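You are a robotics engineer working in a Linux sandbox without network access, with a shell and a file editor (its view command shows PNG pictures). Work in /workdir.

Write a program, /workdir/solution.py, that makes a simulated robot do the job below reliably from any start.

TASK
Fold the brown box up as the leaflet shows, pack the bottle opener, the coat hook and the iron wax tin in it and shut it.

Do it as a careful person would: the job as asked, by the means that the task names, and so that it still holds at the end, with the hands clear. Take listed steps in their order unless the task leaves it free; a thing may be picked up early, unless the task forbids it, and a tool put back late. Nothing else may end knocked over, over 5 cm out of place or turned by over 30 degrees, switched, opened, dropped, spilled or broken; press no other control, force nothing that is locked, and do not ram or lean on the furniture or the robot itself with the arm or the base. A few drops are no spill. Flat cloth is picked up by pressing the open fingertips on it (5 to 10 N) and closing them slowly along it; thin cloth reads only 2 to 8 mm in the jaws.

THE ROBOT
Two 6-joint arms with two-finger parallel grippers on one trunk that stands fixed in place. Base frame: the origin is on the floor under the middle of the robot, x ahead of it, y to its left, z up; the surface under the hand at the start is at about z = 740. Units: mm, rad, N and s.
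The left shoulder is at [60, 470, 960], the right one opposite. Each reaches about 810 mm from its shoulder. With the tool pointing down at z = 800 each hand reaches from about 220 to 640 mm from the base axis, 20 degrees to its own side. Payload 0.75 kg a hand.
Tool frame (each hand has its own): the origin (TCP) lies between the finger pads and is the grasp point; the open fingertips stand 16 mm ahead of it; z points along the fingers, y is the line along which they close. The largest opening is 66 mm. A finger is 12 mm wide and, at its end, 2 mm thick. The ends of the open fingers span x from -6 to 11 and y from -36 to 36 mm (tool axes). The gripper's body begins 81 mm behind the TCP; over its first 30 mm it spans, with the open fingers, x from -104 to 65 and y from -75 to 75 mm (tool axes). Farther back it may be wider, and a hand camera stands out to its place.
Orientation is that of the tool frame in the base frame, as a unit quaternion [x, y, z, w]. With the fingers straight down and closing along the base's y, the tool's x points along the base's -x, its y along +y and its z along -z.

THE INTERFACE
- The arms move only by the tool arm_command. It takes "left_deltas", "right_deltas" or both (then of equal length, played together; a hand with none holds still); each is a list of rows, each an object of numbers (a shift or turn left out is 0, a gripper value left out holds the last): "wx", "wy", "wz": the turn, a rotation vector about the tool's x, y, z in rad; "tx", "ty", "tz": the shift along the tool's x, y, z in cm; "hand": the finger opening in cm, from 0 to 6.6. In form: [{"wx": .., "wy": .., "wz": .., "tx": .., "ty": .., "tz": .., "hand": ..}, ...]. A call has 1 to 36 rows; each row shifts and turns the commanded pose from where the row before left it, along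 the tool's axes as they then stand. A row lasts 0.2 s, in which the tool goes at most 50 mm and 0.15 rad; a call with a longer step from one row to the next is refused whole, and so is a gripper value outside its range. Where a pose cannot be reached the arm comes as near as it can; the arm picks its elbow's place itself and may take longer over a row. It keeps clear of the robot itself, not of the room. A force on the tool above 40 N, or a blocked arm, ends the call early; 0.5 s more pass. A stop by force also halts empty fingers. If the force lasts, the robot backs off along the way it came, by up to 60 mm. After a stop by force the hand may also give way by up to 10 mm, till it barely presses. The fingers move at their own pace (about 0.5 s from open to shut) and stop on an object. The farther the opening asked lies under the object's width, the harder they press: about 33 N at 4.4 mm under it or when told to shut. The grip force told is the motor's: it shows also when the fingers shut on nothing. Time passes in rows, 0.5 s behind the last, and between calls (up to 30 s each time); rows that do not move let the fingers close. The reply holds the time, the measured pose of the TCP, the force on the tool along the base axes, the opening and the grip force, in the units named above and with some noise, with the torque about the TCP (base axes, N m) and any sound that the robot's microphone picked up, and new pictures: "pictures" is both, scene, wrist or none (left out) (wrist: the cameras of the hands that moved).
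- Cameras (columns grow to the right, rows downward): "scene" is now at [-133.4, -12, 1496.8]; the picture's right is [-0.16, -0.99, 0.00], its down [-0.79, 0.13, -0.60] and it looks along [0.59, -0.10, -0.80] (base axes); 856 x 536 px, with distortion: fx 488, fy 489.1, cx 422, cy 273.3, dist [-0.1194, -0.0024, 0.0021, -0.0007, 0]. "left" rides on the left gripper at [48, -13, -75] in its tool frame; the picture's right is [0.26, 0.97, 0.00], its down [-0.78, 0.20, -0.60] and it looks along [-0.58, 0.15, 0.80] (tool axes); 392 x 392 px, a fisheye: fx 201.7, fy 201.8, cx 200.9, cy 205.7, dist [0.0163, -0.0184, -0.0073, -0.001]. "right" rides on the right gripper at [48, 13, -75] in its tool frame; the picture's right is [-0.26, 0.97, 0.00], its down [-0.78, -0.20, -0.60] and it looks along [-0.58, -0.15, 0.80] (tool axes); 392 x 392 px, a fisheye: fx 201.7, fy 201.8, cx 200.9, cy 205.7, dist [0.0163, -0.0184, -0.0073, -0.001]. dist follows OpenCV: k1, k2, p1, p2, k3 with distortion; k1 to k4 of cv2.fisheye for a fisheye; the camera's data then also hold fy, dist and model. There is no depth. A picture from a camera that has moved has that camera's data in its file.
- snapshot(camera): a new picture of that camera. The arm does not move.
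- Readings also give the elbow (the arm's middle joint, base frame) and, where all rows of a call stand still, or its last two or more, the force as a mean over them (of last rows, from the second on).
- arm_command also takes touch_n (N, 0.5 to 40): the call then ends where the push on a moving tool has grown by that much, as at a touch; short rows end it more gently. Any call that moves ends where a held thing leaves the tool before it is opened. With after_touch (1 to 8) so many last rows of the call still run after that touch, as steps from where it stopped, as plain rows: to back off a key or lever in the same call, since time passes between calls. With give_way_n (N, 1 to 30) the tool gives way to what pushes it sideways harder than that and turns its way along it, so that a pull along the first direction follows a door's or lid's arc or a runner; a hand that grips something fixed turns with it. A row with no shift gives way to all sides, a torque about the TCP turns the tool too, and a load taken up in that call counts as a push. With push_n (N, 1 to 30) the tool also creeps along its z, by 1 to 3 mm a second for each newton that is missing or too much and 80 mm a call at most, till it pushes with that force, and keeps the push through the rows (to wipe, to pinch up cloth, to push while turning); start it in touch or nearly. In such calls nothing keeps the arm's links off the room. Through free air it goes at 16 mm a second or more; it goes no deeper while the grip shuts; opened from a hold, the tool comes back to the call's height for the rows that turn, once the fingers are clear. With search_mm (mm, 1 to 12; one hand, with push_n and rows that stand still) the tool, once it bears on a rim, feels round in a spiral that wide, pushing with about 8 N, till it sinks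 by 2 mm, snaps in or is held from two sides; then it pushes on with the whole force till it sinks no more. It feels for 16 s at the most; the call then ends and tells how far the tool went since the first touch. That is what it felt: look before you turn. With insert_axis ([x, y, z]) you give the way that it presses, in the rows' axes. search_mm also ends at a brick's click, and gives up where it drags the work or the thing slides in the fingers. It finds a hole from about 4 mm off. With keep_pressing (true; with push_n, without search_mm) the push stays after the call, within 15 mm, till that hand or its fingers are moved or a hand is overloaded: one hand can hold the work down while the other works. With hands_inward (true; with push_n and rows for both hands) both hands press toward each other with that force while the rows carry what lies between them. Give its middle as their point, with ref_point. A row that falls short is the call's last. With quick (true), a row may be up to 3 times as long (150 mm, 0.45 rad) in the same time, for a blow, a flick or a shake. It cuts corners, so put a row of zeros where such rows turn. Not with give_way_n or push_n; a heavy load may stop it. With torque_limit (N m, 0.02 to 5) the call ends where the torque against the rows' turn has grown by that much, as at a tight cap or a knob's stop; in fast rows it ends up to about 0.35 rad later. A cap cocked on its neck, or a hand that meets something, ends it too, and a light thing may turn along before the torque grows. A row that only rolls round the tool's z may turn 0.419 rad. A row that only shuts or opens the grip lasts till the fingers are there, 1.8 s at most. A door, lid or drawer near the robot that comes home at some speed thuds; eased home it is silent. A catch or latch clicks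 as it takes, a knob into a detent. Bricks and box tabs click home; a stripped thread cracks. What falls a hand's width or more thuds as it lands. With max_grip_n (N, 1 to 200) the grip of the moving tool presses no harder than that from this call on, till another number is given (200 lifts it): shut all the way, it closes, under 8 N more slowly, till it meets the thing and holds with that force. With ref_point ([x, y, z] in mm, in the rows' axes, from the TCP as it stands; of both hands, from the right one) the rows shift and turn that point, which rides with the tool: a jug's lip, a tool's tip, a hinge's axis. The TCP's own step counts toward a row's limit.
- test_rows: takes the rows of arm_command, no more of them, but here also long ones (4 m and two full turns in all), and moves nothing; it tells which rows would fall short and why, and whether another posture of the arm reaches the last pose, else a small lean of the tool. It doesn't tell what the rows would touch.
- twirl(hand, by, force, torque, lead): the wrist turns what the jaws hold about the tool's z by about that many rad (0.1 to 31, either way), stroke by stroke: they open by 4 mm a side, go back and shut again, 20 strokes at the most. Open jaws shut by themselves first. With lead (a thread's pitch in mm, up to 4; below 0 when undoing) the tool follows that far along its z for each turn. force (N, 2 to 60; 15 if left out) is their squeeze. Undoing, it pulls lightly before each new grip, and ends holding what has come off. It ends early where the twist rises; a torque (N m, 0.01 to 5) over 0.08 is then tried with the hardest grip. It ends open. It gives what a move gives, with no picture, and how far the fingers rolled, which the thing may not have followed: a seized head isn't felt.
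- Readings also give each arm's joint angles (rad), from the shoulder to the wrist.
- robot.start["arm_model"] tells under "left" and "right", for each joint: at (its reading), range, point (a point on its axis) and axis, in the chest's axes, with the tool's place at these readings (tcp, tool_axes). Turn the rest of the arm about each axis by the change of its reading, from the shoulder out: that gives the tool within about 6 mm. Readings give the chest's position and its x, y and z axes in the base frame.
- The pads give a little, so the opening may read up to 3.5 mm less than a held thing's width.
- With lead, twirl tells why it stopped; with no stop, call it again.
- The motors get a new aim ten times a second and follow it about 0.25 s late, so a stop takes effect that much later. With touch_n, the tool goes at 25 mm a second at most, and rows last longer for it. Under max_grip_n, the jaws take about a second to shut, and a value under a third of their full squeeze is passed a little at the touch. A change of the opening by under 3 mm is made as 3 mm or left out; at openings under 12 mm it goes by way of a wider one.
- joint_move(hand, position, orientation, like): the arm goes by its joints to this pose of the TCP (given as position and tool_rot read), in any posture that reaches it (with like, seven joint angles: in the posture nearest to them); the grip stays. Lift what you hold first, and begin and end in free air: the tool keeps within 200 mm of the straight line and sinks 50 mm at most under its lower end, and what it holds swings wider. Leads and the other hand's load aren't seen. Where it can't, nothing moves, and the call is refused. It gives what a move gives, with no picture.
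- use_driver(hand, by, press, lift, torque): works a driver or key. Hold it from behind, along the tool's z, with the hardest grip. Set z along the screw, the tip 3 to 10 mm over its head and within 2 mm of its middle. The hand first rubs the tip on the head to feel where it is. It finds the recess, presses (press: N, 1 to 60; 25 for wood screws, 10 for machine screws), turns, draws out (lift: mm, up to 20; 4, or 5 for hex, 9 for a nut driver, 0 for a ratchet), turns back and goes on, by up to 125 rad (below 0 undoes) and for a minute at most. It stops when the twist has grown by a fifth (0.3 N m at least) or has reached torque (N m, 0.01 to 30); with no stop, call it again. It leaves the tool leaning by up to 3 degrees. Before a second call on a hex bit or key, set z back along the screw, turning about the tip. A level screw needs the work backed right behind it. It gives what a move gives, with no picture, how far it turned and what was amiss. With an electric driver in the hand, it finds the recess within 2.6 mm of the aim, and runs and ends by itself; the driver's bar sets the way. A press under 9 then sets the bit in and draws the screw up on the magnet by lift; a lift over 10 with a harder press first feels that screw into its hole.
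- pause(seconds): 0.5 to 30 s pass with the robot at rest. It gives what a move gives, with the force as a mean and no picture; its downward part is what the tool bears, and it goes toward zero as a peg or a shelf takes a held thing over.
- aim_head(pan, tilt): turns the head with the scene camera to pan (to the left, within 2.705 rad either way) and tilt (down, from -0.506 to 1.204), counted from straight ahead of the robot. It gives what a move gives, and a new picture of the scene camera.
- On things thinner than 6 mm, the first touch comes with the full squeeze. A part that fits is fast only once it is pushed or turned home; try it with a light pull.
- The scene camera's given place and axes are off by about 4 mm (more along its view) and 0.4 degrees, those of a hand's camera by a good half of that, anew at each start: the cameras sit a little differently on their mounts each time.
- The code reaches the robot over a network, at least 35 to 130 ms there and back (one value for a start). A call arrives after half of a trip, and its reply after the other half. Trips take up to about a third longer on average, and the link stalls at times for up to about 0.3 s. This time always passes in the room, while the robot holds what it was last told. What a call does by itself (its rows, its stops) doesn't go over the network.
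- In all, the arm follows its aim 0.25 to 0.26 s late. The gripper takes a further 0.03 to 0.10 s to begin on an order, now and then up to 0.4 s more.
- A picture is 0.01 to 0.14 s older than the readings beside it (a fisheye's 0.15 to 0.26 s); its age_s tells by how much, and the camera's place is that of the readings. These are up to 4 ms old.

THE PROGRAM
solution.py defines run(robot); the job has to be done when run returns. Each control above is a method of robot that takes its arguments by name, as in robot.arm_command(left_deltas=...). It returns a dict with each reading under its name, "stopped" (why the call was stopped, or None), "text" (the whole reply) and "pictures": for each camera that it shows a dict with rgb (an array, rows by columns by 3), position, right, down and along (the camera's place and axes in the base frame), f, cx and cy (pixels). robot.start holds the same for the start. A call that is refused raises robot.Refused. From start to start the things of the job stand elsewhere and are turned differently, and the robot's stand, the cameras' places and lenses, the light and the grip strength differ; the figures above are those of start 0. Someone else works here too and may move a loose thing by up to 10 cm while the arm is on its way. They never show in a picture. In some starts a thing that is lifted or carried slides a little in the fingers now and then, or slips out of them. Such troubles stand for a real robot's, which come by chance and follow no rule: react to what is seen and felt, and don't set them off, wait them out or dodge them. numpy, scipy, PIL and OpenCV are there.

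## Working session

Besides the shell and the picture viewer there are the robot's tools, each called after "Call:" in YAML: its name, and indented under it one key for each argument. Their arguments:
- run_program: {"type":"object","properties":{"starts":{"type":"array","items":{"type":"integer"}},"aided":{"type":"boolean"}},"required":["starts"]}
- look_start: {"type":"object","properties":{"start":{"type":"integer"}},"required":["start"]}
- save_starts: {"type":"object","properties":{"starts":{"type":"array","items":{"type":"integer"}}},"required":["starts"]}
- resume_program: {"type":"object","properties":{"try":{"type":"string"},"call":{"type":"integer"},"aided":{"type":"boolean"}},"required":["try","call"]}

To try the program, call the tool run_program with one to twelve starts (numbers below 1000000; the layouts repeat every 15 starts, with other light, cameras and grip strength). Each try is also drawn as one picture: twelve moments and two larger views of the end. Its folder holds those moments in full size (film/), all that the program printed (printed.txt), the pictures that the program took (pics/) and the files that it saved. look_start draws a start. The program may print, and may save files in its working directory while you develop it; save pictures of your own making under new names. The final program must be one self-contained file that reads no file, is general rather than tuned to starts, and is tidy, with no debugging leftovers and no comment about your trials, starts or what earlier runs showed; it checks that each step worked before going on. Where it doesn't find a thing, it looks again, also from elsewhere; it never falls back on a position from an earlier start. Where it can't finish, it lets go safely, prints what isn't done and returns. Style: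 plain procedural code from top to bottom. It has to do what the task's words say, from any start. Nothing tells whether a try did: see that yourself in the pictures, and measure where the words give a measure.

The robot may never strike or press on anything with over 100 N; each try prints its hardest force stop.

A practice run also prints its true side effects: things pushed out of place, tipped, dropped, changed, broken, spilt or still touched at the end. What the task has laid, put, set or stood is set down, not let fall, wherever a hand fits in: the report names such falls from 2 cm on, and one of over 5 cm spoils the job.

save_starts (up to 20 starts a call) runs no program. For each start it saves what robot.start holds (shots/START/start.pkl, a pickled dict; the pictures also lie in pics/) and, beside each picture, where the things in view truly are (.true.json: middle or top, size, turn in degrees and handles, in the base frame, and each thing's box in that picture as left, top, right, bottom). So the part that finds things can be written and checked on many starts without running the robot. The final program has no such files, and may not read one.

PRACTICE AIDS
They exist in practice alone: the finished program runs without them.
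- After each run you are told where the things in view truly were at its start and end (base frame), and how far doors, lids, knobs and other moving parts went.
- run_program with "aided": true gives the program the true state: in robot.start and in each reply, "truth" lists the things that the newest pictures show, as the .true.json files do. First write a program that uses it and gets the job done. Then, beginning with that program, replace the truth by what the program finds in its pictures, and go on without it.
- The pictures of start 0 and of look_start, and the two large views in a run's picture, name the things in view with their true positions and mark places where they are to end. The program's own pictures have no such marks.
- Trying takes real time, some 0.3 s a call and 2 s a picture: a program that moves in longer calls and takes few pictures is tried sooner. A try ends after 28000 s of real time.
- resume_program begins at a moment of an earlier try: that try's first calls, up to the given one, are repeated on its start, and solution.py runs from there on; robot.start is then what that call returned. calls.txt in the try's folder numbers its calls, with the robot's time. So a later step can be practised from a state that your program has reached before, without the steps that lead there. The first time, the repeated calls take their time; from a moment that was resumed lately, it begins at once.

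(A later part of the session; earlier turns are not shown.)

Call:
run_program:
  starts: [0,4,7,14]
  aided: true

```text
start 0: the program ran to its end; ended at 1032 s after 566 calls; force stops 4, the hardest at 40 N; side effects: none; picture: runs/065_start0/film.png
truly, at the start (base frame, mm): brown box middle [433.0, 10.0, 741.0], turned -1.0 degrees; bottle opener middle [263.0, -197.0, 748.0], turned 95.0 degrees; brown box inside top [433.0, 11.0, 743.0], turned -1.0 degrees; coat hook middle [492.0, -203.0, 749.0], turned 150.0 degrees; iron wax tin middle [345.0, -226.0, 749.0], turned 75.0 degrees; brown box left side middle [317.0, 11.0, 741.0], turned to 0.0 degrees (shut 90.0, open 0.0); brown box left front ear middle [316.0, -92.0, 741.0], turned to -0.0 degrees (shut 90.0, open 0.0); brown box left back ear middle [318.0, 111.0, 741.0], turned to 0.0 degrees (shut 90.0, open 0.0); brown box front wall middle [432.0, -92.0, 741.0], turned to -0.0 degrees (shut 90.0, open 0.0); brown box back wall middle [434.0, 111.0, 741.0], turned to -0.0 degrees (shut 90.0, open 0.0); brown box wall top middle [431.0, -120.0, 741.0], turned to -0.0 degrees (shut 90.0, open 0.0); brown box inner wall middle [431.0, -147.0, 741.0], turned to -0.0 degrees (shut 90.0, open 0.0); brown box right side middle [549.0, 8.0, 741.0], turned to 0.0 degrees (shut 90.0, open 0.0); brown box left lid wing middle [329.0, 211.0, 741.0], turned to 0.0 degrees (shut 90.0, open 0.0); brown box right front ear middle [548.0, -94.0, 741.0], turned to -0.0 degrees (shut 90.0, open 0.0); brown box lid middle [435.0, 207.0, 741.0], turned to 0.0 degrees (shut 90.0, open 0.0)
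truly, at the end (base frame, mm): brown box middle [364.0, 85.0, 741.0], turned -1.0 degrees; bottle opener middle [263.0, -197.0, 748.0], turned 95.0 degrees; brown box inside top [364.0, 87.0, 743.0], turned -1.0 degrees; coat hook middle [492.0, -203.0, 749.0], turned 150.0 degrees; iron wax tin middle [345.0, -226.0, 749.0], turned 75.0 degrees; brown box lid flap middle [371.0, 374.0, 742.0], turned to 0.2 degrees (shut 90.0, open 0.0); brown box lid middle [369.0, 282.0, 742.0], turned to -0.3 degrees (shut 90.0, open 0.0); brown box left lid wing middle [263.0, 288.0, 742.0], turned to 0.2 degrees (shut 90.0, open 0.0); brown box right lid wing middle [474.0, 283.0, 742.0], turned to 0.2 degrees (shut 90.0, open 0.0); brown box left back ear middle [299.0, 158.0, 769.0], turned to 93.9 degrees (shut 90.0, open 0.0); brown box back wall middle [366.0, 186.0, 742.0], turned to 0.4 degrees (shut 90.0, open 0.0); brown box right back ear middle [432.0, 155.0, 768.0], turned to 94.1 degrees (shut 90.0, open 0.0); brown box left side middle [270.0, 87.0, 766.0], turned to 83.7 degrees (shut 90.0, open 0.0); brown box right side middle [458.0, 83.0, 766.0], turned to 84.8 degrees (shut 90.0, open 0.0); scrap tray middle [377.0, -730.0, 752.0], turned -90.0 degrees; brown box wall top middle [361.0, -19.0, 786.0], turned to 35.3 degrees (shut 90.0, open 0.0)
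truly, parts that move: brown box left side turns from 90 (shut) to 0 (open) degrees: 0 at the start, 0 to 140.9 on the way, 83.7 at the end; brown box left front ear turns from 90 (shut) to 0 (open) degrees: -0 at the start, -13.2 to 130.5 on the way, 83.4 at the end; brown box left back ear turns from 90 (shut) to 0 (open) degrees: 0 at the start, -13.2 to 160.3 on the way, 93.9 at the end; brown box front wall turns from 90 (shut) to 0 (open) degrees: -0 at the start, -1.7 to 98.7 on the way, 55.9 at the end; brown box back wall turns from 90 (shut) to 0 (open) degrees: -0 at the start, -0.9 to 16.1 on the way, 0.4 at the end; brown box wall top turns from 90 (shut) to 0 (open) degrees: -0 at the start, -0.2 to 70 on the way, 35.3 at the end; brown box inner wall turns from 90 (shut) to 0 (open) degrees: -0 at the start, -0 to 130.2 on the way, 76.8 at the end; brown box right side turns from 90 (shut) to 0 (open) degrees: 0 at the start, 0 to 142.8 on the way, 84.8 at the end
Trouble in locking the front wall: the right arm was stopped on its way
Trouble in locking the front wall: the right arm was stopped on its way
Trouble in locking the front wall: the right arm was stopped on its way
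Trouble in locking the front wall: the front wall's tabs did not click home
Trouble in locking the front wall: the front wall's tabs did not click home
Trouble in locking the front wall: the right arm was stopped on its way
Not done: locking the front wall, folding the flap and wings, raising the rear wall, packing the things, shutting the lid

start 4: the program ran to its end; ended at 1048 s after 586 calls; force stops 2, the hardest at 40 N; side effects: none; picture: runs/065_start4/film.png
truly, at the start (base frame, mm): brown box middle [441.0, 74.0, 741.0], turned 15.0 degrees; bottle opener middle [479.0, -175.0, 748.0], turned 7.0 degrees; brown box inside top [441.0, 76.0, 743.0], turned 15.0 degrees; coat hook middle [613.0, -243.0, 749.0], turned 113.0 degrees; iron wax tin middle [413.0, -295.0, 749.0], turned 102.0 degrees; brown box left side middle [329.0, 44.0, 741.0], turned to 0.0 degrees (shut 90.0, open 0.0); brown box left back ear middle [303.0, 142.0, 741.0], turned to 0.0 degrees (shut 90.0, open 0.0); brown box left front ear middle [356.0, -55.0, 741.0], turned to -0.0 degrees (shut 90.0, open 0.0); brown box back wall middle [415.0, 172.0, 741.0], turned to -0.0 degrees (shut 90.0, open 0.0); brown box front wall middle [467.0, -24.0, 741.0], turned to -0.0 degrees (shut 90.0, open 0.0); brown box wall top middle [475.0, -51.0, 741.0], turned to -0.0 degrees (shut 90.0, open 0.0); brown box inner wall middle [482.0, -77.0, 741.0], turned to -0.0 degrees (shut 90.0, open 0.0); brown box left lid wing middle [288.0, 241.0, 741.0], turned to 0.0 degrees (shut 90.0, open 0.0); brown box right side middle [554.0, 104.0, 741.0], turned to 0.0 degrees (shut 90.0, open 0.0); brown box lid middle [391.0, 265.0, 741.0], turned to 0.0 degrees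 (shut 90.0, open 0.0); brown box right back ear middle [528.0, 201.0, 741.0], turned to 0.0 degrees (shut 90.0, open 0.0)
truly, at the end (base frame, mm): brown box middle [368.0, 66.0, 741.0], turned -2.0 degrees; bottle opener middle [479.0, -175.0, 748.0], turned 7.0 degrees; brown box inside top [368.0, 68.0, 743.0], turned -2.0 degrees; coat hook middle [613.0, -243.0, 749.0], turned 113.0 degrees; iron wax tin middle [413.0, -295.0, 749.0], turned 102.0 degrees; brown box lid flap middle [377.0, 354.0, 764.0], turned to 0.1 degrees (shut 90.0, open 0.0); brown box left lid wing middle [269.0, 269.0, 755.0], turned to 0.1 degrees (shut 90.0, open 0.0); brown box lid middle [374.0, 263.0, 755.0], turned to -0.7 degrees (shut 90.0, open 0.0); brown box right lid wing middle [480.0, 262.0, 755.0], turned to 0.2 degrees (shut 90.0, open 0.0); brown box back wall middle [371.0, 167.0, 744.0], turned to 6.6 degrees (shut 90.0, open 0.0); brown box left back ear middle [305.0, 140.0, 768.0], turned to 93.4 degrees (shut 90.0, open 0.0); brown box right back ear middle [437.0, 136.0, 768.0], turned to 93.4 degrees (shut 90.0, open 0.0); brown box left side middle [275.0, 69.0, 766.0], turned to 86.2 degrees (shut 90.0, open 0.0); brown box wall top middle [365.0, -39.0, 785.0], turned to 33.3 degrees (shut 90.0, open 0.0); brown box right side middle [462.0, 63.0, 766.0], turned to 84.6 degrees (shut 90.0, open 0.0); brown box inner wall middle [365.0, -15.0, 795.0], turned to 76.4 degrees (shut 90.0, open 0.0)
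truly, parts that move: brown box left side turns from 90 (shut) to 0 (open) degrees: 0 at the start, 0 to 145.3 on the way, 86.2 at the end; brown box left back ear turns from 90 (shut) to 0 (open) degrees: 0 at the start, -25.2 to 160 on the way, 93.4 at the end; brown box left front ear turns from 90 (shut) to 0 (open) degrees: -0 at the start, -25.2 to 127.2 on the way, 84.9 at the end; brown box back wall turns from 90 (shut) to 0 (open) degrees: -0 at the start, -1.1 to 25.9 on the way, 6.6 at the end; brown box front wall turns from 90 (shut) to 0 (open) degrees: -0 at the start, -1.9 to 97.7 on the way, 54.9 at the end; brown box wall top turns from 90 (shut) to 0 (open) degrees: -0 at the start, -0.2 to 69.5 on the way, 33.3 at the end; brown box inner wall turns from 90 (shut) to 0 (open) degrees: -0 at the start, -1.2 to 128 on the way, 76.4 at the end; brown box left lid wing turns from 90 (shut) to 0 (open) degrees: 0 at the start, 0 to 0.2 on the way, 0.1 at the end
Trouble in locking the front wall: the right arm was stopped on its way
Trouble in locking the front wall: the right arm was stopped on its way
Trouble in locking the front wall: the right arm was stopped on its way
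Trouble in locking the front wall: the front wall's tabs did not click home
Trouble in locking the front wall: the front wall's tabs did not click home
Trouble in locking the front wall: the front wall's tabs did not click home
Not done: locking the front wall, folding the flap and wings, raising the rear wall, packing the things, shutting the lid

start 7: the program ran to its end; ended at 1015 s after 588 calls; force stops 3, the hardest at 40 N; side effects: none; picture: runs/065_start7/film.png
truly, at the start (base frame, mm): brown box middle [323.0, 109.0, 741.0], turned 2.0 degrees; bottle opener middle [255.0, -104.0, 748.0], turned 165.0 degrees; brown box inside top [323.0, 111.0, 743.0], turned 2.0 degrees; coat hook middle [462.0, -233.0, 749.0], turned 172.0 degrees; iron wax tin middle [338.0, -226.0, 749.0], turned -113.0 degrees; brown box inner wall middle [328.0, -47.0, 741.0], turned to -0.0 degrees (shut 90.0, open 0.0); brown box wall top middle [327.0, -20.0, 741.0], turned to -0.0 degrees (shut 90.0, open 0.0); brown box left side middle [207.0, 106.0, 741.0], turned to 0.0 degrees (shut 90.0, open 0.0); brown box front wall middle [326.0, 8.0, 741.0], turned to -0.0 degrees (shut 90.0, open 0.0); brown box left front ear middle [211.0, 3.0, 741.0], turned to -0.0 degrees (shut 90.0, open 0.0); brown box back wall middle [320.0, 211.0, 741.0], turned to -0.0 degrees (shut 90.0, open 0.0); brown box right front ear middle [442.0, 11.0, 741.0], turned to -0.0 degrees (shut 90.0, open 0.0); brown box left back ear middle [204.0, 206.0, 741.0], turned to 0.0 degrees (shut 90.0, open 0.0); brown box right side middle [439.0, 113.0, 741.0], turned to 0.0 degrees (shut 90.0, open 0.0); brown box right back ear middle [436.0, 214.0, 741.0], turned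 to 0.0 degrees (shut 90.0, open 0.0); brown box lid middle [317.0, 306.0, 741.0], turned to 0.0 degrees (shut 90.0, open 0.0)
truly, at the end (base frame, mm): brown box middle [372.0, 110.0, 741.0], turned 3.0 degrees; bottle opener middle [255.0, -104.0, 748.0], turned 165.0 degrees; brown box inside top [372.0, 111.0, 743.0], turned 3.0 degrees; coat hook middle [462.0, -233.0, 749.0], turned 172.0 degrees; iron wax tin middle [338.0, -226.0, 749.0], turned -113.0 degrees; brown box lid flap middle [359.0, 398.0, 742.0], turned to 0.0 degrees (shut 90.0, open 0.0); brown box lid middle [363.0, 307.0, 742.0], turned to -0.3 degrees (shut 90.0, open 0.0); brown box left lid wing middle [257.0, 305.0, 742.0], turned to 0.1 degrees (shut 90.0, open 0.0); brown box right lid wing middle [469.0, 315.0, 742.0], turned to 0.2 degrees (shut 90.0, open 0.0); brown box left back ear middle [303.0, 179.0, 768.0], turned to 92.7 degrees (shut 90.0, open 0.0); brown box back wall middle [368.0, 211.0, 742.0], turned to 0.2 degrees (shut 90.0, open 0.0); brown box right back ear middle [436.0, 184.0, 769.0], turned to 94.4 degrees (shut 90.0, open 0.0); brown box left side middle [279.0, 105.0, 766.0], turned to 85.4 degrees (shut 90.0, open 0.0); scrap tray middle [377.0, -680.0, 752.0], turned -90.0 degrees; brown box right side middle [466.0, 114.0, 766.0], turned to 83.9 degrees (shut 90.0, open 0.0); brown box inner wall middle [376.0, 27.0, 795.0], turned to 76.1 degrees (shut 90.0, open 0.0)
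truly, parts that move: brown box inner wall turns from 90 (shut) to 0 (open) degrees: -0 at the start, -0 to 128.7 on the way, 76.1 at the end; brown box wall top turns from 90 (shut) to 0 (open) degrees: -0 at the start, -0.2 to 58.9 on the way, 32.4 at the end; brown box left side turns from 90 (shut) to 0 (open) degrees: 0 at the start, 0 to 144.7 on the way, 85.4 at the end; brown box front wall turns from 90 (shut) to 0 (open) degrees: -0 at the start, -1.7 to 96.2 on the way, 54.1 at the end; brown box left front ear turns from 90 (shut) to 0 (open) degrees: -0 at the start, -23.3 to 127.4 on the way, 84.2 at the end; brown box back wall turns from 90 (shut) to 0 (open) degrees: -0 at the start, -0.8 to 1.6 on the way, 0.2 at the end; brown box right front ear turns from 90 (shut) to 0 (open) degrees: -0 at the start, -13.9 to 129.3 on the way, 83.1 at the end; brown box left back ear turns from 90 (shut) to 0 (open) degrees: 0 at the start, -23.2 to 159.2 on the way, 92.7 at the end
Trouble in folding the sides: the left arm was stopped on its way
Trouble in locking the front wall: the right arm was stopped on its way
Trouble in locking the front wall: the right arm was stopped on its way
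Trouble in locking the front wall: the front wall's tabs did not click home
Trouble in locking the front wall: the front wall's tabs did not click home
Trouble in locking the front wall: the front wall's tabs did not click home
Trouble in locking the front wall: the front wall's tabs did not click home
Not done: locking the front wall, folding the flap and wings, raising the rear wall, packing the things, shutting the lid

start 14: the program ran to its end; ended at 1592 s after 890 calls; force stops 2, the hardest at 40 N; side effects: none; picture: runs/065_start14/film.png
truly, at the start (base frame, mm): brown box middle [431.0, 166.0, 741.0], turned 5.0 degrees; bottle opener middle [318.0, -108.0, 748.0], turned -123.0 degrees; brown box inside top [431.0, 168.0, 743.0], turned 5.0 degrees; coat hook middle [366.0, -299.0, 749.0], turned 46.0 degrees; iron wax tin middle [504.0, -215.0, 749.0], turned 140.0 degrees; brown box left side middle [315.0, 157.0, 741.0], turned to 0.0 degrees (shut 90.0, open 0.0); brown box left front ear middle [323.0, 55.0, 741.0], turned to -0.0 degrees (shut 90.0, open 0.0); brown box front wall middle [439.0, 65.0, 741.0], turned to -0.0 degrees (shut 90.0, open 0.0); brown box wall top middle [441.0, 37.0, 741.0], turned to -0.0 degrees (shut 90.0, open 0.0); brown box left back ear middle [307.0, 257.0, 741.0], turned to 0.0 degrees (shut 90.0, open 0.0); brown box inner wall middle [443.0, 10.0, 741.0], turned to 0.0 degrees (shut 90.0, open 0.0); brown box back wall middle [423.0, 267.0, 741.0], turned to -0.0 degrees (shut 90.0, open 0.0); brown box right side middle [546.0, 175.0, 741.0], turned to 0.0 degrees (shut 90.0, open 0.0); brown box right front ear middle [555.0, 73.0, 741.0], turned to -0.0 degrees (shut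 90.0, open 0.0); brown box left lid wing middle [309.0, 357.0, 741.0], turned to 0.0 degrees (shut 90.0, open 0.0); brown box lid middle [415.0, 363.0, 741.0], turned to 0.0 degrees (shut 90.0, open 0.0)
truly, at the end (base frame, mm): brown box middle [336.0, -35.0, 741.0], turned -1.0 degrees; bottle opener middle [287.0, -23.0, 751.0], turned 105.0 degrees; brown box inside top [336.0, -33.0, 743.0], turned -1.0 degrees; coat hook middle [363.0, -24.0, 752.0], turned -89.0 degrees; iron wax tin middle [337.0, -43.0, 752.0], turned -130.0 degrees; brown box lid flap middle [339.0, 185.0, 894.0], turned to 34.1 degrees (shut 90.0, open 0.0); brown box lid middle [338.0, 129.0, 825.0], turned to 0.3 degrees (shut 90.0, open 0.0); brown box left lid wing middle [253.0, 120.0, 840.0], turned to 95.2 degrees (shut 90.0, open 0.0); brown box right lid wing middle [426.0, 117.0, 840.0], turned to 88.7 degrees (shut 90.0, open 0.0); brown box wall top middle [334.0, -140.0, 779.0], turned to 114.6 degrees (shut 90.0, open 0.0); brown box front wall middle [334.0, -128.0, 760.0], turned to 48.5 degrees (shut 90.0, open 0.0); brown box inner wall middle [334.0, -121.0, 762.0], turned to 65.5 degrees (shut 90.0, open 0.0); brown box right front ear middle [413.0, -103.0, 777.0], turned to 103.0 degrees (shut 90.0, open 0.0); scrap tray middle [427.0, -680.0, 752.0], turned -90.0 degrees; brown box left front ear middle [264.0, -89.0, 768.0], turned to 126.9 degrees (shut 90.0, open 0.0); brown box back wall middle [337.0, 60.0, 758.0], turned to 43.4 degrees (shut 90.0, open 0.0)
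truly, parts that move: brown box left side turns from 90 (shut) to 0 (open) degrees: 0 at the start, 0 to 145.9 on the way, 85.2 at the end; brown box left front ear turns from 90 (shut) to 0 (open) degrees: -0 at the start, -27 to 170.3 on the way, 126.9 at the end; brown box front wall turns from 90 (shut) to 0 (open) degrees: -0 at the start, -2.1 to 109 on the way, 48.5 at the end; brown box wall top turns from 90 (shut) to 0 (open) degrees: -0 at the start, -0.2 to 148.9 on the way, 114.6 at the end; brown box left back ear turns from 90 (shut) to 0 (open) degrees: 0 at the start, -27 to 161.5 on the way, 95.5 at the end; brown box inner wall turns from 90 (shut) to 0 (open) degrees: 0 at the start, -0.1 to 90 on the way, 65.5 at the end; brown box back wall turns from 90 (shut) to 0 (open) degrees: -0 at the start, -1.9 to 91 on the way, 43.4 at the end; brown box right side turns from 90 (shut) to 0 (open) degrees: 0 at the start, 0 to 129.7 on the way, 61.2 at the end
Trouble in folding the flap and wings: the flap panel does not stay folded
Trouble in folding the flap and wings: the left arm was stopped on its way
Trouble in folding the flap and wings: the left arm was stopped on its way
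The box is folded, packed and shut.
```

```bash
cd /workdir; cat > dev/sec.sh <<'E'
# sec.sh run from-regex to-regex : compact part of a log
awk -v a="$2" -v b="$3" '$0~a{on=1} on{print} on&&$0~b&&!($0~a){exit}' runs/$1/log.txt | sed -E 's/box=[^ ]+ ?//; s/(=-?[0-9]+)\.[0-9]/\1/g; s/inner=/i/; s/top=/t/; s/front=/f/' | cut -c1-${4:-150}
E
sh dev/sec.sh 065_start0 'CURL top' 'where' | grep -v "tips\|l \["; sh dev/sec.sh 065_start14 'MARK 6' 'MARK 7'
```

```text
CURL top inset 10 stage 0 fold -1 lean 0
#301 held 
#306 seen 360 0.013 0.90 [371.2 179.3  -3.6] top:9.0 i0 t8
CURL top inset 10 stage 0 fold 9 lean 0
#315 held i15 t32
#320 seen 353 0.013 0.90 [377.3 189.3  -7.2] top:15.0 i2 t13
 324r [0 -169 112] e[-1 -1 0] F2 g66.1/0 
 325r [0 -169 35] e[-1 -0 -0] F3 g66.1/0 
 326r [0 -143 27] e[0 1 -0] F2 g66.1/0 
 327r [0 -132 35] e[0 0 -0] F3 g66.1/0 f3 i5 t17
 328r [0 -117 49] e[0 -2 -2] F2 g66.1/0 f10 i7 t23
 329r [0 -99 61] e[3 -5 -4] F3 g66.1/0 f25
 330r [0 -92 68] e[3 -3 -2] F4 g66.1/0 f38 nfe=75 near=81
 331r [0 -84 74] e[4 -3 -1] F2 g66.1/0 f48 i6 nfe=77 near=78 ffe=77 far=78
 332r [0 -75 79] e[3 -2 1] F3 g66.1/0 f59 nfe=80 near=77 ffe=80 far=76
 333r [0 -65 82] e[3 -1 1] F3 g66.1/0 f71 i6 nfe=84 ffe=84 t21
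 334r [0 -55 83] e[3 -1 1] F3 g66.1/0 f80 nfe=86 ffe=86 t20
#343 seen 250 0.012 0.86 [378.1 189.3  -7.1] front:48.8 f44 i4 nfe=73 ffe=74 t15
MARK 6 call=343 t=635 
#346 seen 248 0.012 0.86 [378.2 189.3  -7.1] 
#355 seen 208 0.010 0.73 [366.3 100.3   0.1] f40 nfe=78 near=83
 359r [0 -182 124] e[-1 -1 1] F1 g16.5/0 
 360r [0 -182 46] e[-0 -1 -0] F3 g16.5/0 
 361r [0 -137 38] e[0 0 -0] F2 g16.5/0 
 362r [0 -108 48] e[-1 2 1] F4 g28.3/0 f66 nfe=83 near=79 ffe=81 far=75
 363r [0 -90 54] e[-0 2 2] F2 g39.2/0 f83 nfe=88 ffe=87 t17
 364r [0 -73 52] e[0 0 -0] F4 g33.9/0 f92 i7 nfe=104 near=79 ffe=100 t25
 365r [0 -68 48] e[1 1 4] F2 g30.8/0 f96 i11 nfe=121 near=76 ffe=117 t33
 366r [0 -66 43] e[1 3 5] F9 g31.4/1 f96 near=74 ffe=122 t51
 367r [0 -63 35] e[3 0 12] F21 g36.4/0 f98 i11 nfe=128 ffe=131 far=73 t54
 368 stop [-1.6, 2.6, 5.1] [367.5, 152.9, 760.7] [373.8, 29.9, 804.0]
 368r [0 -62 21] e[5 2 27] F3 g36.7/0 i10 nfe=130 near=73 stopped in row 5 (right hand): the force on the tool passed its limit at 40 N (the readings 
Trouble in locking the front wall: the right arm was stopped on its way
#368 where ['lock_front:918', 'roll_front:857', 'move:279', 'send:233'] 
MARK 6 call=328 t=591 
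#331 seen 290 0.011 0.86 [375.4 189.8  -6.7] 
#340 seen 230 0.007 0.71 [367.6  99.1  -0. ] f45 nfe=82 near=86
 344r [0 -182 124] e[2 0 -1] F2 g16.4/0 
 345r [-0 -182 47] e[1 -0 2] F3 g16.4/0 
 346r [-0 -137 38] e[-2 1 0] F2 g16.4/0 
 347r [0 -108 49] e[-3 2 1] F2 g28.0/0 f68 nfe=86 near=84 ffe=80
 348r [-0 -90 54] e[-1 1 1] F3 g38.8/0 f84 nfe=88 ffe=87 t17
 349r [0 -72 52] e[-1 -1 -0] F5 g33.6/0 f92 i8 nfe=108 near=83 ffe=102 t29
 350r [0 -68 48] e[-0 1 4] F1 g31.2/1 f98 i10 nfe=126 near=72 ffe=116 t32
 351r [0 -67 44] e[-0 4 6] F9 g31.6/2 f101 i11 nfe=137 near=70 ffe=129 far=66 t41
 352r [-0 -63 35] e[0 4 7] F10 g36.8/2 f106 nfe=153 near=67 ffe=153 t59
 353r [-0 -62 21] e[-0 5 6] F9 g37.2/2 f109 i10 nfe=170 near=63 ffe=170 far=62 t99
 354 stop [-0.7, 0.8, 3.4] [368.6, 150.9, 758.6] [366.0, 34.6, 776.4]
 354r [-0 -62 12] e[-1 4 6] F2 g37.2/1 f97 i8 nfe=169 near=66 ffe=168 t120 stopped in row 5 (right hand): the held thing left the tool; the commanded 
 355 joint_move [-0.9, -0.7, 20.6] [368.9, 151.0, 758.2] [366.3, 34.4, 776.5] []
 356 joint_move [-3.7, -2.1, 19.1] [368.9, 151.0, 758.2] [366.0, 33.9, 772.9] []
 357r [-0 -62 12] e[-1 3 1] F5 g34.8/2 i9 nfe=170 near=69 ffe=169 t126
 358r [0 -62 3] e[-1 4 5] F11 g35.6/11 f96 ffe=168 t130
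 359r [0 -67 4] e[-1 3 7] F4 g26.4/12 f84 i11 nfe=165 ffe=163 far=62 t140
 360r [0 -67 4] e[-1 2 7] F2 g25.6/30 f83 t141
 361r [-0 -66 5] e[-1 -0 6] F5 g22.0/32 f78 nfe=162 ffe=159 far=60 t145
 362r [0 -68 5] e[-1 -1 6] F6 g19.2/31 f73 i10 nfe=160 ffe=156 t148
 363r [-0 -69 3] e[1 4 7] F9 g22.0/33 f82 i54 nfe=161 ffe=157 t107
 364r [-0 -68 4] e[2 -1 6] F3 g14.4/27 f80 i83 nfe=150 ffe=143 far=58 t88
 365r [0 -72 4] e[2 -1 5] F2 g8.0/26 f75 i90 nfe=120 ffe=113 far=57 t91
 367r [0 -72 4] e[1 -2 5] F-1 g26.0/0 f62 i78 nfe=118 ffe=108 t102 heard: click, click
 368r [0 -89 83] e[0 -2 0] F-1 g26.0/0 nfe=117 ffe=107
MARK 7 call=371 t=668 f60 i78 nbe=95 nfe=117 near=69 fbe=94 ffe=106 far=57 t102
```

```bash
cd /workdir; grep -h "MARK [45]" runs/065_start*/log.txt | cut -c1-170; python3 dev/curls.py 'CURL (near|far)' runs/065_start{0,7} | sed 's/near=/n/g;s/far=/f/g' | cut -c1-200; grep -h " ear " runs/065_start0/log.txt
```

```text
MARK 4 call=217 t=364 
MARK 5 call=280 t=523 box=368,120,1/0/0 nbe=94.7 nfe=73.8 near=80.0 fbe=94.8 ffe=74.3 far=80.7
MARK 4 call=201 t=327 
MARK 5 call=264 t=481 box=369,122,1/1/0 front=-0.3 nbe=95.5 nfe=72.8 near=83.8 fbe=95.0 ffe=74.5 far=70.0
MARK 4 call=226 t=384 
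MARK 5 call=289 t=539 box=367,115,0/0/0 nbe=94.7 nfe=74.1 near=81.7 fbe=94.5 ffe=74.8 far=80.1
MARK 4 call=199 t=324 
MARK 5 call=262 t=474 box=374,120,1/1/0 nbe=93.7 nfe=74.0 near=79.9 fbe=94.6 ffe=75.5 far=80.7
== runs/065_start0
near i13 s0 f1 l0: (2.2 -0.5 @-2.5) |61.0/8  |44.5/0 n2 => near:2.2
near i13 s0 f2 l0: (2.6 -0.3 @-2.9) |59.4/9  |53.2/9 n59 => near:32.5 n31.7
near i19 s1 f32 l0: |55.7/6  |46.5/3 n67 |35.6/0 n98 |24.4/0 n113 |13.4/0 n128 |10.1/11 n138 => near:85.3 n83.6
far i13 s0 f0 l0: (2.2 -0.6 @-3.2) |62.7/8  |52.4/8 f56 => far:21.5 f29.0
far i15 s0 f22 l0: (2.0 -0.6 @-3.1) |55.7/9 n82 |43.7/0 f88 => far:51.8 f49.5
far i22 s1 f52 l0: |41.4/0 f83 |39.5/0 f101 |28.6/0 f115 |17.6/0 f128 |13.7/7 f137 |13.2/8 f139 => far:86.3 f84.5
== runs/065_start7
near i13 s0 f-0 l0: (3.0 0.4 @-3.1) |55.2/10  |53.4/0 n13 => near:11.5
near i14 s0 f11 l0: (3.4 0.5 @-3.2) |55.5/9  |48.6/8 n69 => near:38.5 n37.4
near i21 s1 f39 l0: |57.9/4  |39.9/0 n81 |35.4/0 n103 |22.2/0 n119 |13.8/3 n136 |12.6/8 n140 => near:86.7 n85.4
far i13 s0 f-0 l0: (1.5 -1.3 @-2.5) |43.5/0 f8 => far:6.6
far i14 s0 f7 l0: (1.7 -1.0 @-2.5) |61.2/8  |48.3/9 f61 => far:43.4 f29.6
far i22 s1 f43 l0: |60.9/4  |50.7/5 f67 |38.1/0 f100 |26.1/0 f115 |15.9/0 f130 |12.6/7 f137 |12.3/8 f139 => far:86.0 n84.7 f83.8
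#238 ear 2.8 box=369,119,2/0/1 back=-0.9 ffe=126.6 far=88.8
#248 ear 2.5 box=367,120,1/1/0 back=0.3 front=-1.7 inner=1.0 fbe=159.7 ffe=74.4
#263 ear 2.5 box=367,120,1/0/0 front=0.0 inner=0.0 nfe=126.5 near=91.6 fbe=94.8 far=80.8
#273 ear 2.5 box=369,120,1/0/0 nbe=160.0 nfe=73.9 near=89.2
```

```bash
cd /workdir; python3 dev/curls.py 'CURL (flap|near wing|far wing)' runs/065_start14 | sed 's/flap=/F/g;s/nw=/n/g;s/fw=/f/g' | cut -c1-170; grep -A1 "Trouble in folding the flap" runs/065_start14/log.txt | grep where;  sh dev/sec.sh 065_start14 'MARK 8' 'The box' 200 | grep -v "^ "
```

```text
== runs/065_start14
flap i13 s0 f-4 l0: (2.4 -0.3 @-3.0) |52.4/8  |31.6/0  => flap:0.3
flap i13 s0 f0 l0: (2.5 -0.3 @-3.0) |52.0/9  |32.0/0  => flap:-0.1
flap i13 s0 f-0 l0: (2.5 -0.7 @-3.2) |53.6/8  |32.0/0  => flap:0.6
flap i13 s0 f1 l0: (2.2 -0.8 @-3.3) |53.2/8  |34.0/0  => flap:0.3
flap i13 s0 f0 l0: (2.4 -0.4 @-3.2) |54.4/9  |34.4/0  => flap:0.4
flap i13 s0 f0 l0: (2.0 -0.5 @-3.1) |52.4/9  |30.8/0  => flap:0.6
flap i13 s0 f1 l0: (2.4 -0.4 @-3.1) |54.0/9  |30.8/0  => flap:-0.0
flap i13 s0 f-0 l0: (2.4 -0.5 @-3.0) |52.8/8  |33.2/0  => flap:0.5
flap i13 s0 f0 l0: (2.3 -0.7 @-3.4) |53.2/9  |32.8/0  => flap:0.5
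flap i13 s0 f0 l0: (2.2 -0.4 @-3.2) |53.6/8  |33.6/0  => flap:1.2
flap i13 s0 f1 l0: (2.4 -0.2 @-3.3) |51.6/8  |31.2/0  => flap:0.2
flap i13 s0 f0 l0: (2.2 -0.6 @-3.2) |53.2/8  |31.6/0  => flap:-1.2
flap i13 s0 f-1 l0: (2.3 -0.3 @-3.0) |54.4/8  |32.8/0 F2 => flap:2.4
flap i13 s0 f2 l0: (2.5 -0.3 @-3.0) |53.6/8  |46.4/9 F63 => flap:38.8 F34.2
near wing i13 s0 f0 l0: |66.0/1 i77 (2.6 -0.3 @-2.8) |55.2/7  |42.4/0 n25 |60.4/0  => wing:22.1
near wing i22 s0 f22 l0: (2.5 -0.2 @-2.5) |58.4/8  |42.8/0 n92 => wing:51.2 n52.1
near wing i22 s1 f51 l0: |56.0/4  |38.8/0 n83 |36.0/0 n102 |23.6/0 n120 |15.2/3 n135 |39.2/0 n72 => wing:69.9
near wing i46 s2 f70 l0: |20.8/0 n167 => wing:96.5 n95.5
far wing i13 s0 f1 l0: (3.0 0.2 @-2.9) |53.2/8  |32.4/0 f9 => wing:0.3
far wing i13 s0 f0 l0: (2.8 0.0 @-2.8) |47.2/9  |38.8/7 f61 => wing:5.0 f32.3
far wing i22 s0 f5 l0: (2.8 0.0 @-2.9) |48.8/8  |41.6/0 f87 => wing:67.2 f48.7
far wing i46 s2 f67 l0: |20.8/0 f163 => wing:95.9 f92.4
#568 where ['crease_lid:930', 'fold_over:797'] box=344,68,1/-9/0 fbe=94.0
#622 where ['crease_lid:931', 'fold_over:796', 'curl:767', 'roll_hand:746', 'move:279', 'send:233'] 
#650 where ['crease_lid:931', 'fold_over:796', 'curl:775', 'roll_hand:746', 'move:279', 'send:233'] 
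MARK 8 call=740 t=1338 
#743 seen 151 0.016 0.90 [383.   60.3   6.1] 
#752 seen 137 0.016 0.65 [365.9  75.    0.6] f57
#752 seen 181 0.007 0.69 [365.1 100.3  -0.2] 
#761 held back=85 lid=9 flap=42 fbe=101
#770 seen 146 0.005 0.91 [364.8 102.6  -0.2] back:39.0 back=38 lid=0 flap=34 fbe=95 fw=90
#770 seen 146 0.005 0.91 [364.8 102.6  -0.2] back:39.0 
MARK 9 call=770 t=1398 back=38 f57 i77 nbe=94 nfe=126 nw=95 near=89 flap=34 fbe=95 ffe=102 fw=90 far=57 t103
#772 seen 148 0.005 0.91 [364.8 102.6  -0.1] 
#772 seen 146 0.005 0.91 [365.  102.6  -0.1] 
#774 seen 150 0.005 0.91 [364.8 102.6  -0.2] 
#774 seen 151 0.005 0.91 [365.  102.6  -0.1] 
#774 found iron 0.87 [ 513.5 -212.5  358. ] bott 0.92 [ 320.  -106.   233.5] coat 0.74 [ 372.5 -292.    44.5] 
#777 close 0.87 [ 323.  -109.   233.5] 
#787 seen 93 0.002 0.59 [343.7  41.   -0.2] 
#787 seen 39 0.009 0.60 [353.8  23.9   8. ] 
#793 gripped 15.6 
#797 set 15.6 [ 1.7  5.1 14.6] back=37 nfe=129 near=92
#803 inside 0.58 [266.2 -12.5 201.5] [297.7  45.2  89.8] nfe=126 ffe=101
#805 seen 86 0.007 0.67 [342.1  41.3  -0.4] 
#805 seen 86 0.007 0.67 [342.1  41.3  -0.4] 
#808 seen 103 0.007 0.86 [343.8  41.5   0.2] 
#808 seen 105 0.007 0.87 [344.3  41.6   0.3] 
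#808 found iron 0.87 [ 513.5 -212.5  358. ] coat 0.73 [ 372.5 -292.    44.5] 
#811 close 0.73 [ 374.  -293.5   46.5] 
#816 gripped 4.4 
#820 set 4.4 [-2.8 -2.9 -2.3] 
#826 inside 0.82 [371.8  40.6 272. ] [375.3  45.8 -89.7] 
#828 seen 107 0.007 0.74 [345.1  42.    0.4] 
#828 seen 111 0.007 0.74 [344.8  42.    0.3] 
#831 seen 114 0.007 0.84 [344.5  41.9   0.2] 
#831 seen 115 0.007 0.84 [344.8  41.9   0.3] 
#831 found iron 0.87 [ 513.5 -212.5  358. ] 
#834 close 0.96 [ 509. -211.  358.] 
#839 gripped 46.4 
#843 set 46.4 [-2.3 -1.8 -1.7] 
#849 inside 0.59 [370.8  76.9 358. ] [347.8  24.   90.3] nfe=129
MARK 10 call=850 t=1522 
#852 seen 127 0.005 0.83 [340.4  37.3  -0.7] back:39.9 lid:-3.5 
#852 seen 128 0.005 0.83 [340.4  37.2  -0.7] back:39.6 lid:-3.3 
#890 seen 12 0.106 0.75 [352.   36.2   4.4] lid:1.8 
#890 seen 48 0.094 0.88 [415.8 156.8   7.7] lid:121.8 
MARK 11 call=890 t=1592 back=43 f48 i65 nbe=95 nfe=126 nw=95 near=85 flap=34 fbe=94 ffe=103 fw=88 far=61 t114
The box is folded, packed and shut.
```

```bash
cd /workdir; ls; ls src dev runs | head -150; wc -l src/*
```

```text
__pycache__
dev
pics
runs
shots
solution.py
src
src_ctx8
start0
dev:
base.py
bear.py
cam.py
curls.py
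dry.py
e1.py
e2.py
fit0.py
fit1.py
fit2.py
fit3.py
fit4.py
fit5.py
fit6.py
geo.py
grip_view.py
harness.py
kept.py
kin.py
lib.py
mk.sh
mont.py
obs.pkl
obs2.pkl
off.py
plot.py
sec.sh
src_ctx6
sysid.py
sysid2.py
t.py
tones.py
x.py
x_curl2.py
x_sysid.py

runs:
002_start0
003_start0
004_start0
005_start0
006_start0
007_start0
008_start0
009_start0
010_start0
011_start0
012_start0
013_start0
014_start0
015_start0
016_start0
017_start0
018_start0
018_start3
018_start8
019_start8
020_start0
021_start0
022_start0
023_start0
023_start7
024_start0
025_start0
026_start0
027_start0
028_start0
029_start0
030_start0
031_start0
032_start0
033_start0
034_start0
035_start0
036_start0
037_start0
038_start0
039_start0
040_start0
041_start0
042_start0
043_start0
044_start0
045_start0
046_start0
047_start0
048_start0
049_start0
050_start0
051_start0
052_start0
053_start0
054_start0
055_start0
056_start0
057_start0
058_start0
059_start0
060_start1
060_start10
060_start5
060_start7
061_start0
061_start1
061_start12
061_start3
061_start5
061_start8
062_start0
062_start1
062_start12
062_start3
062_start5
062_start8
063_start0
063_start12
063_start3
063_start4
063_start8
063_start9
064_start0
064_start1
064_start14
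064_start4
064_start7
064_start8
065_start0
065_start14
065_start4
065_start7

src:
a_head.py
b_arm.py
c_box.py
d_see.py
e_prep.py
f_fold.py
g_shut.py
h_pack.py
i_run.py
   75 src/a_head.py
  252 src/b_arm.py
   93 src/c_box.py
  191 src/d_see.py
  115 src/e_prep.py
  199 src/f_fold.py
   82 src/g_shut.py
  222 src/h_pack.py
   33 src/i_run.py
 1262 total
```

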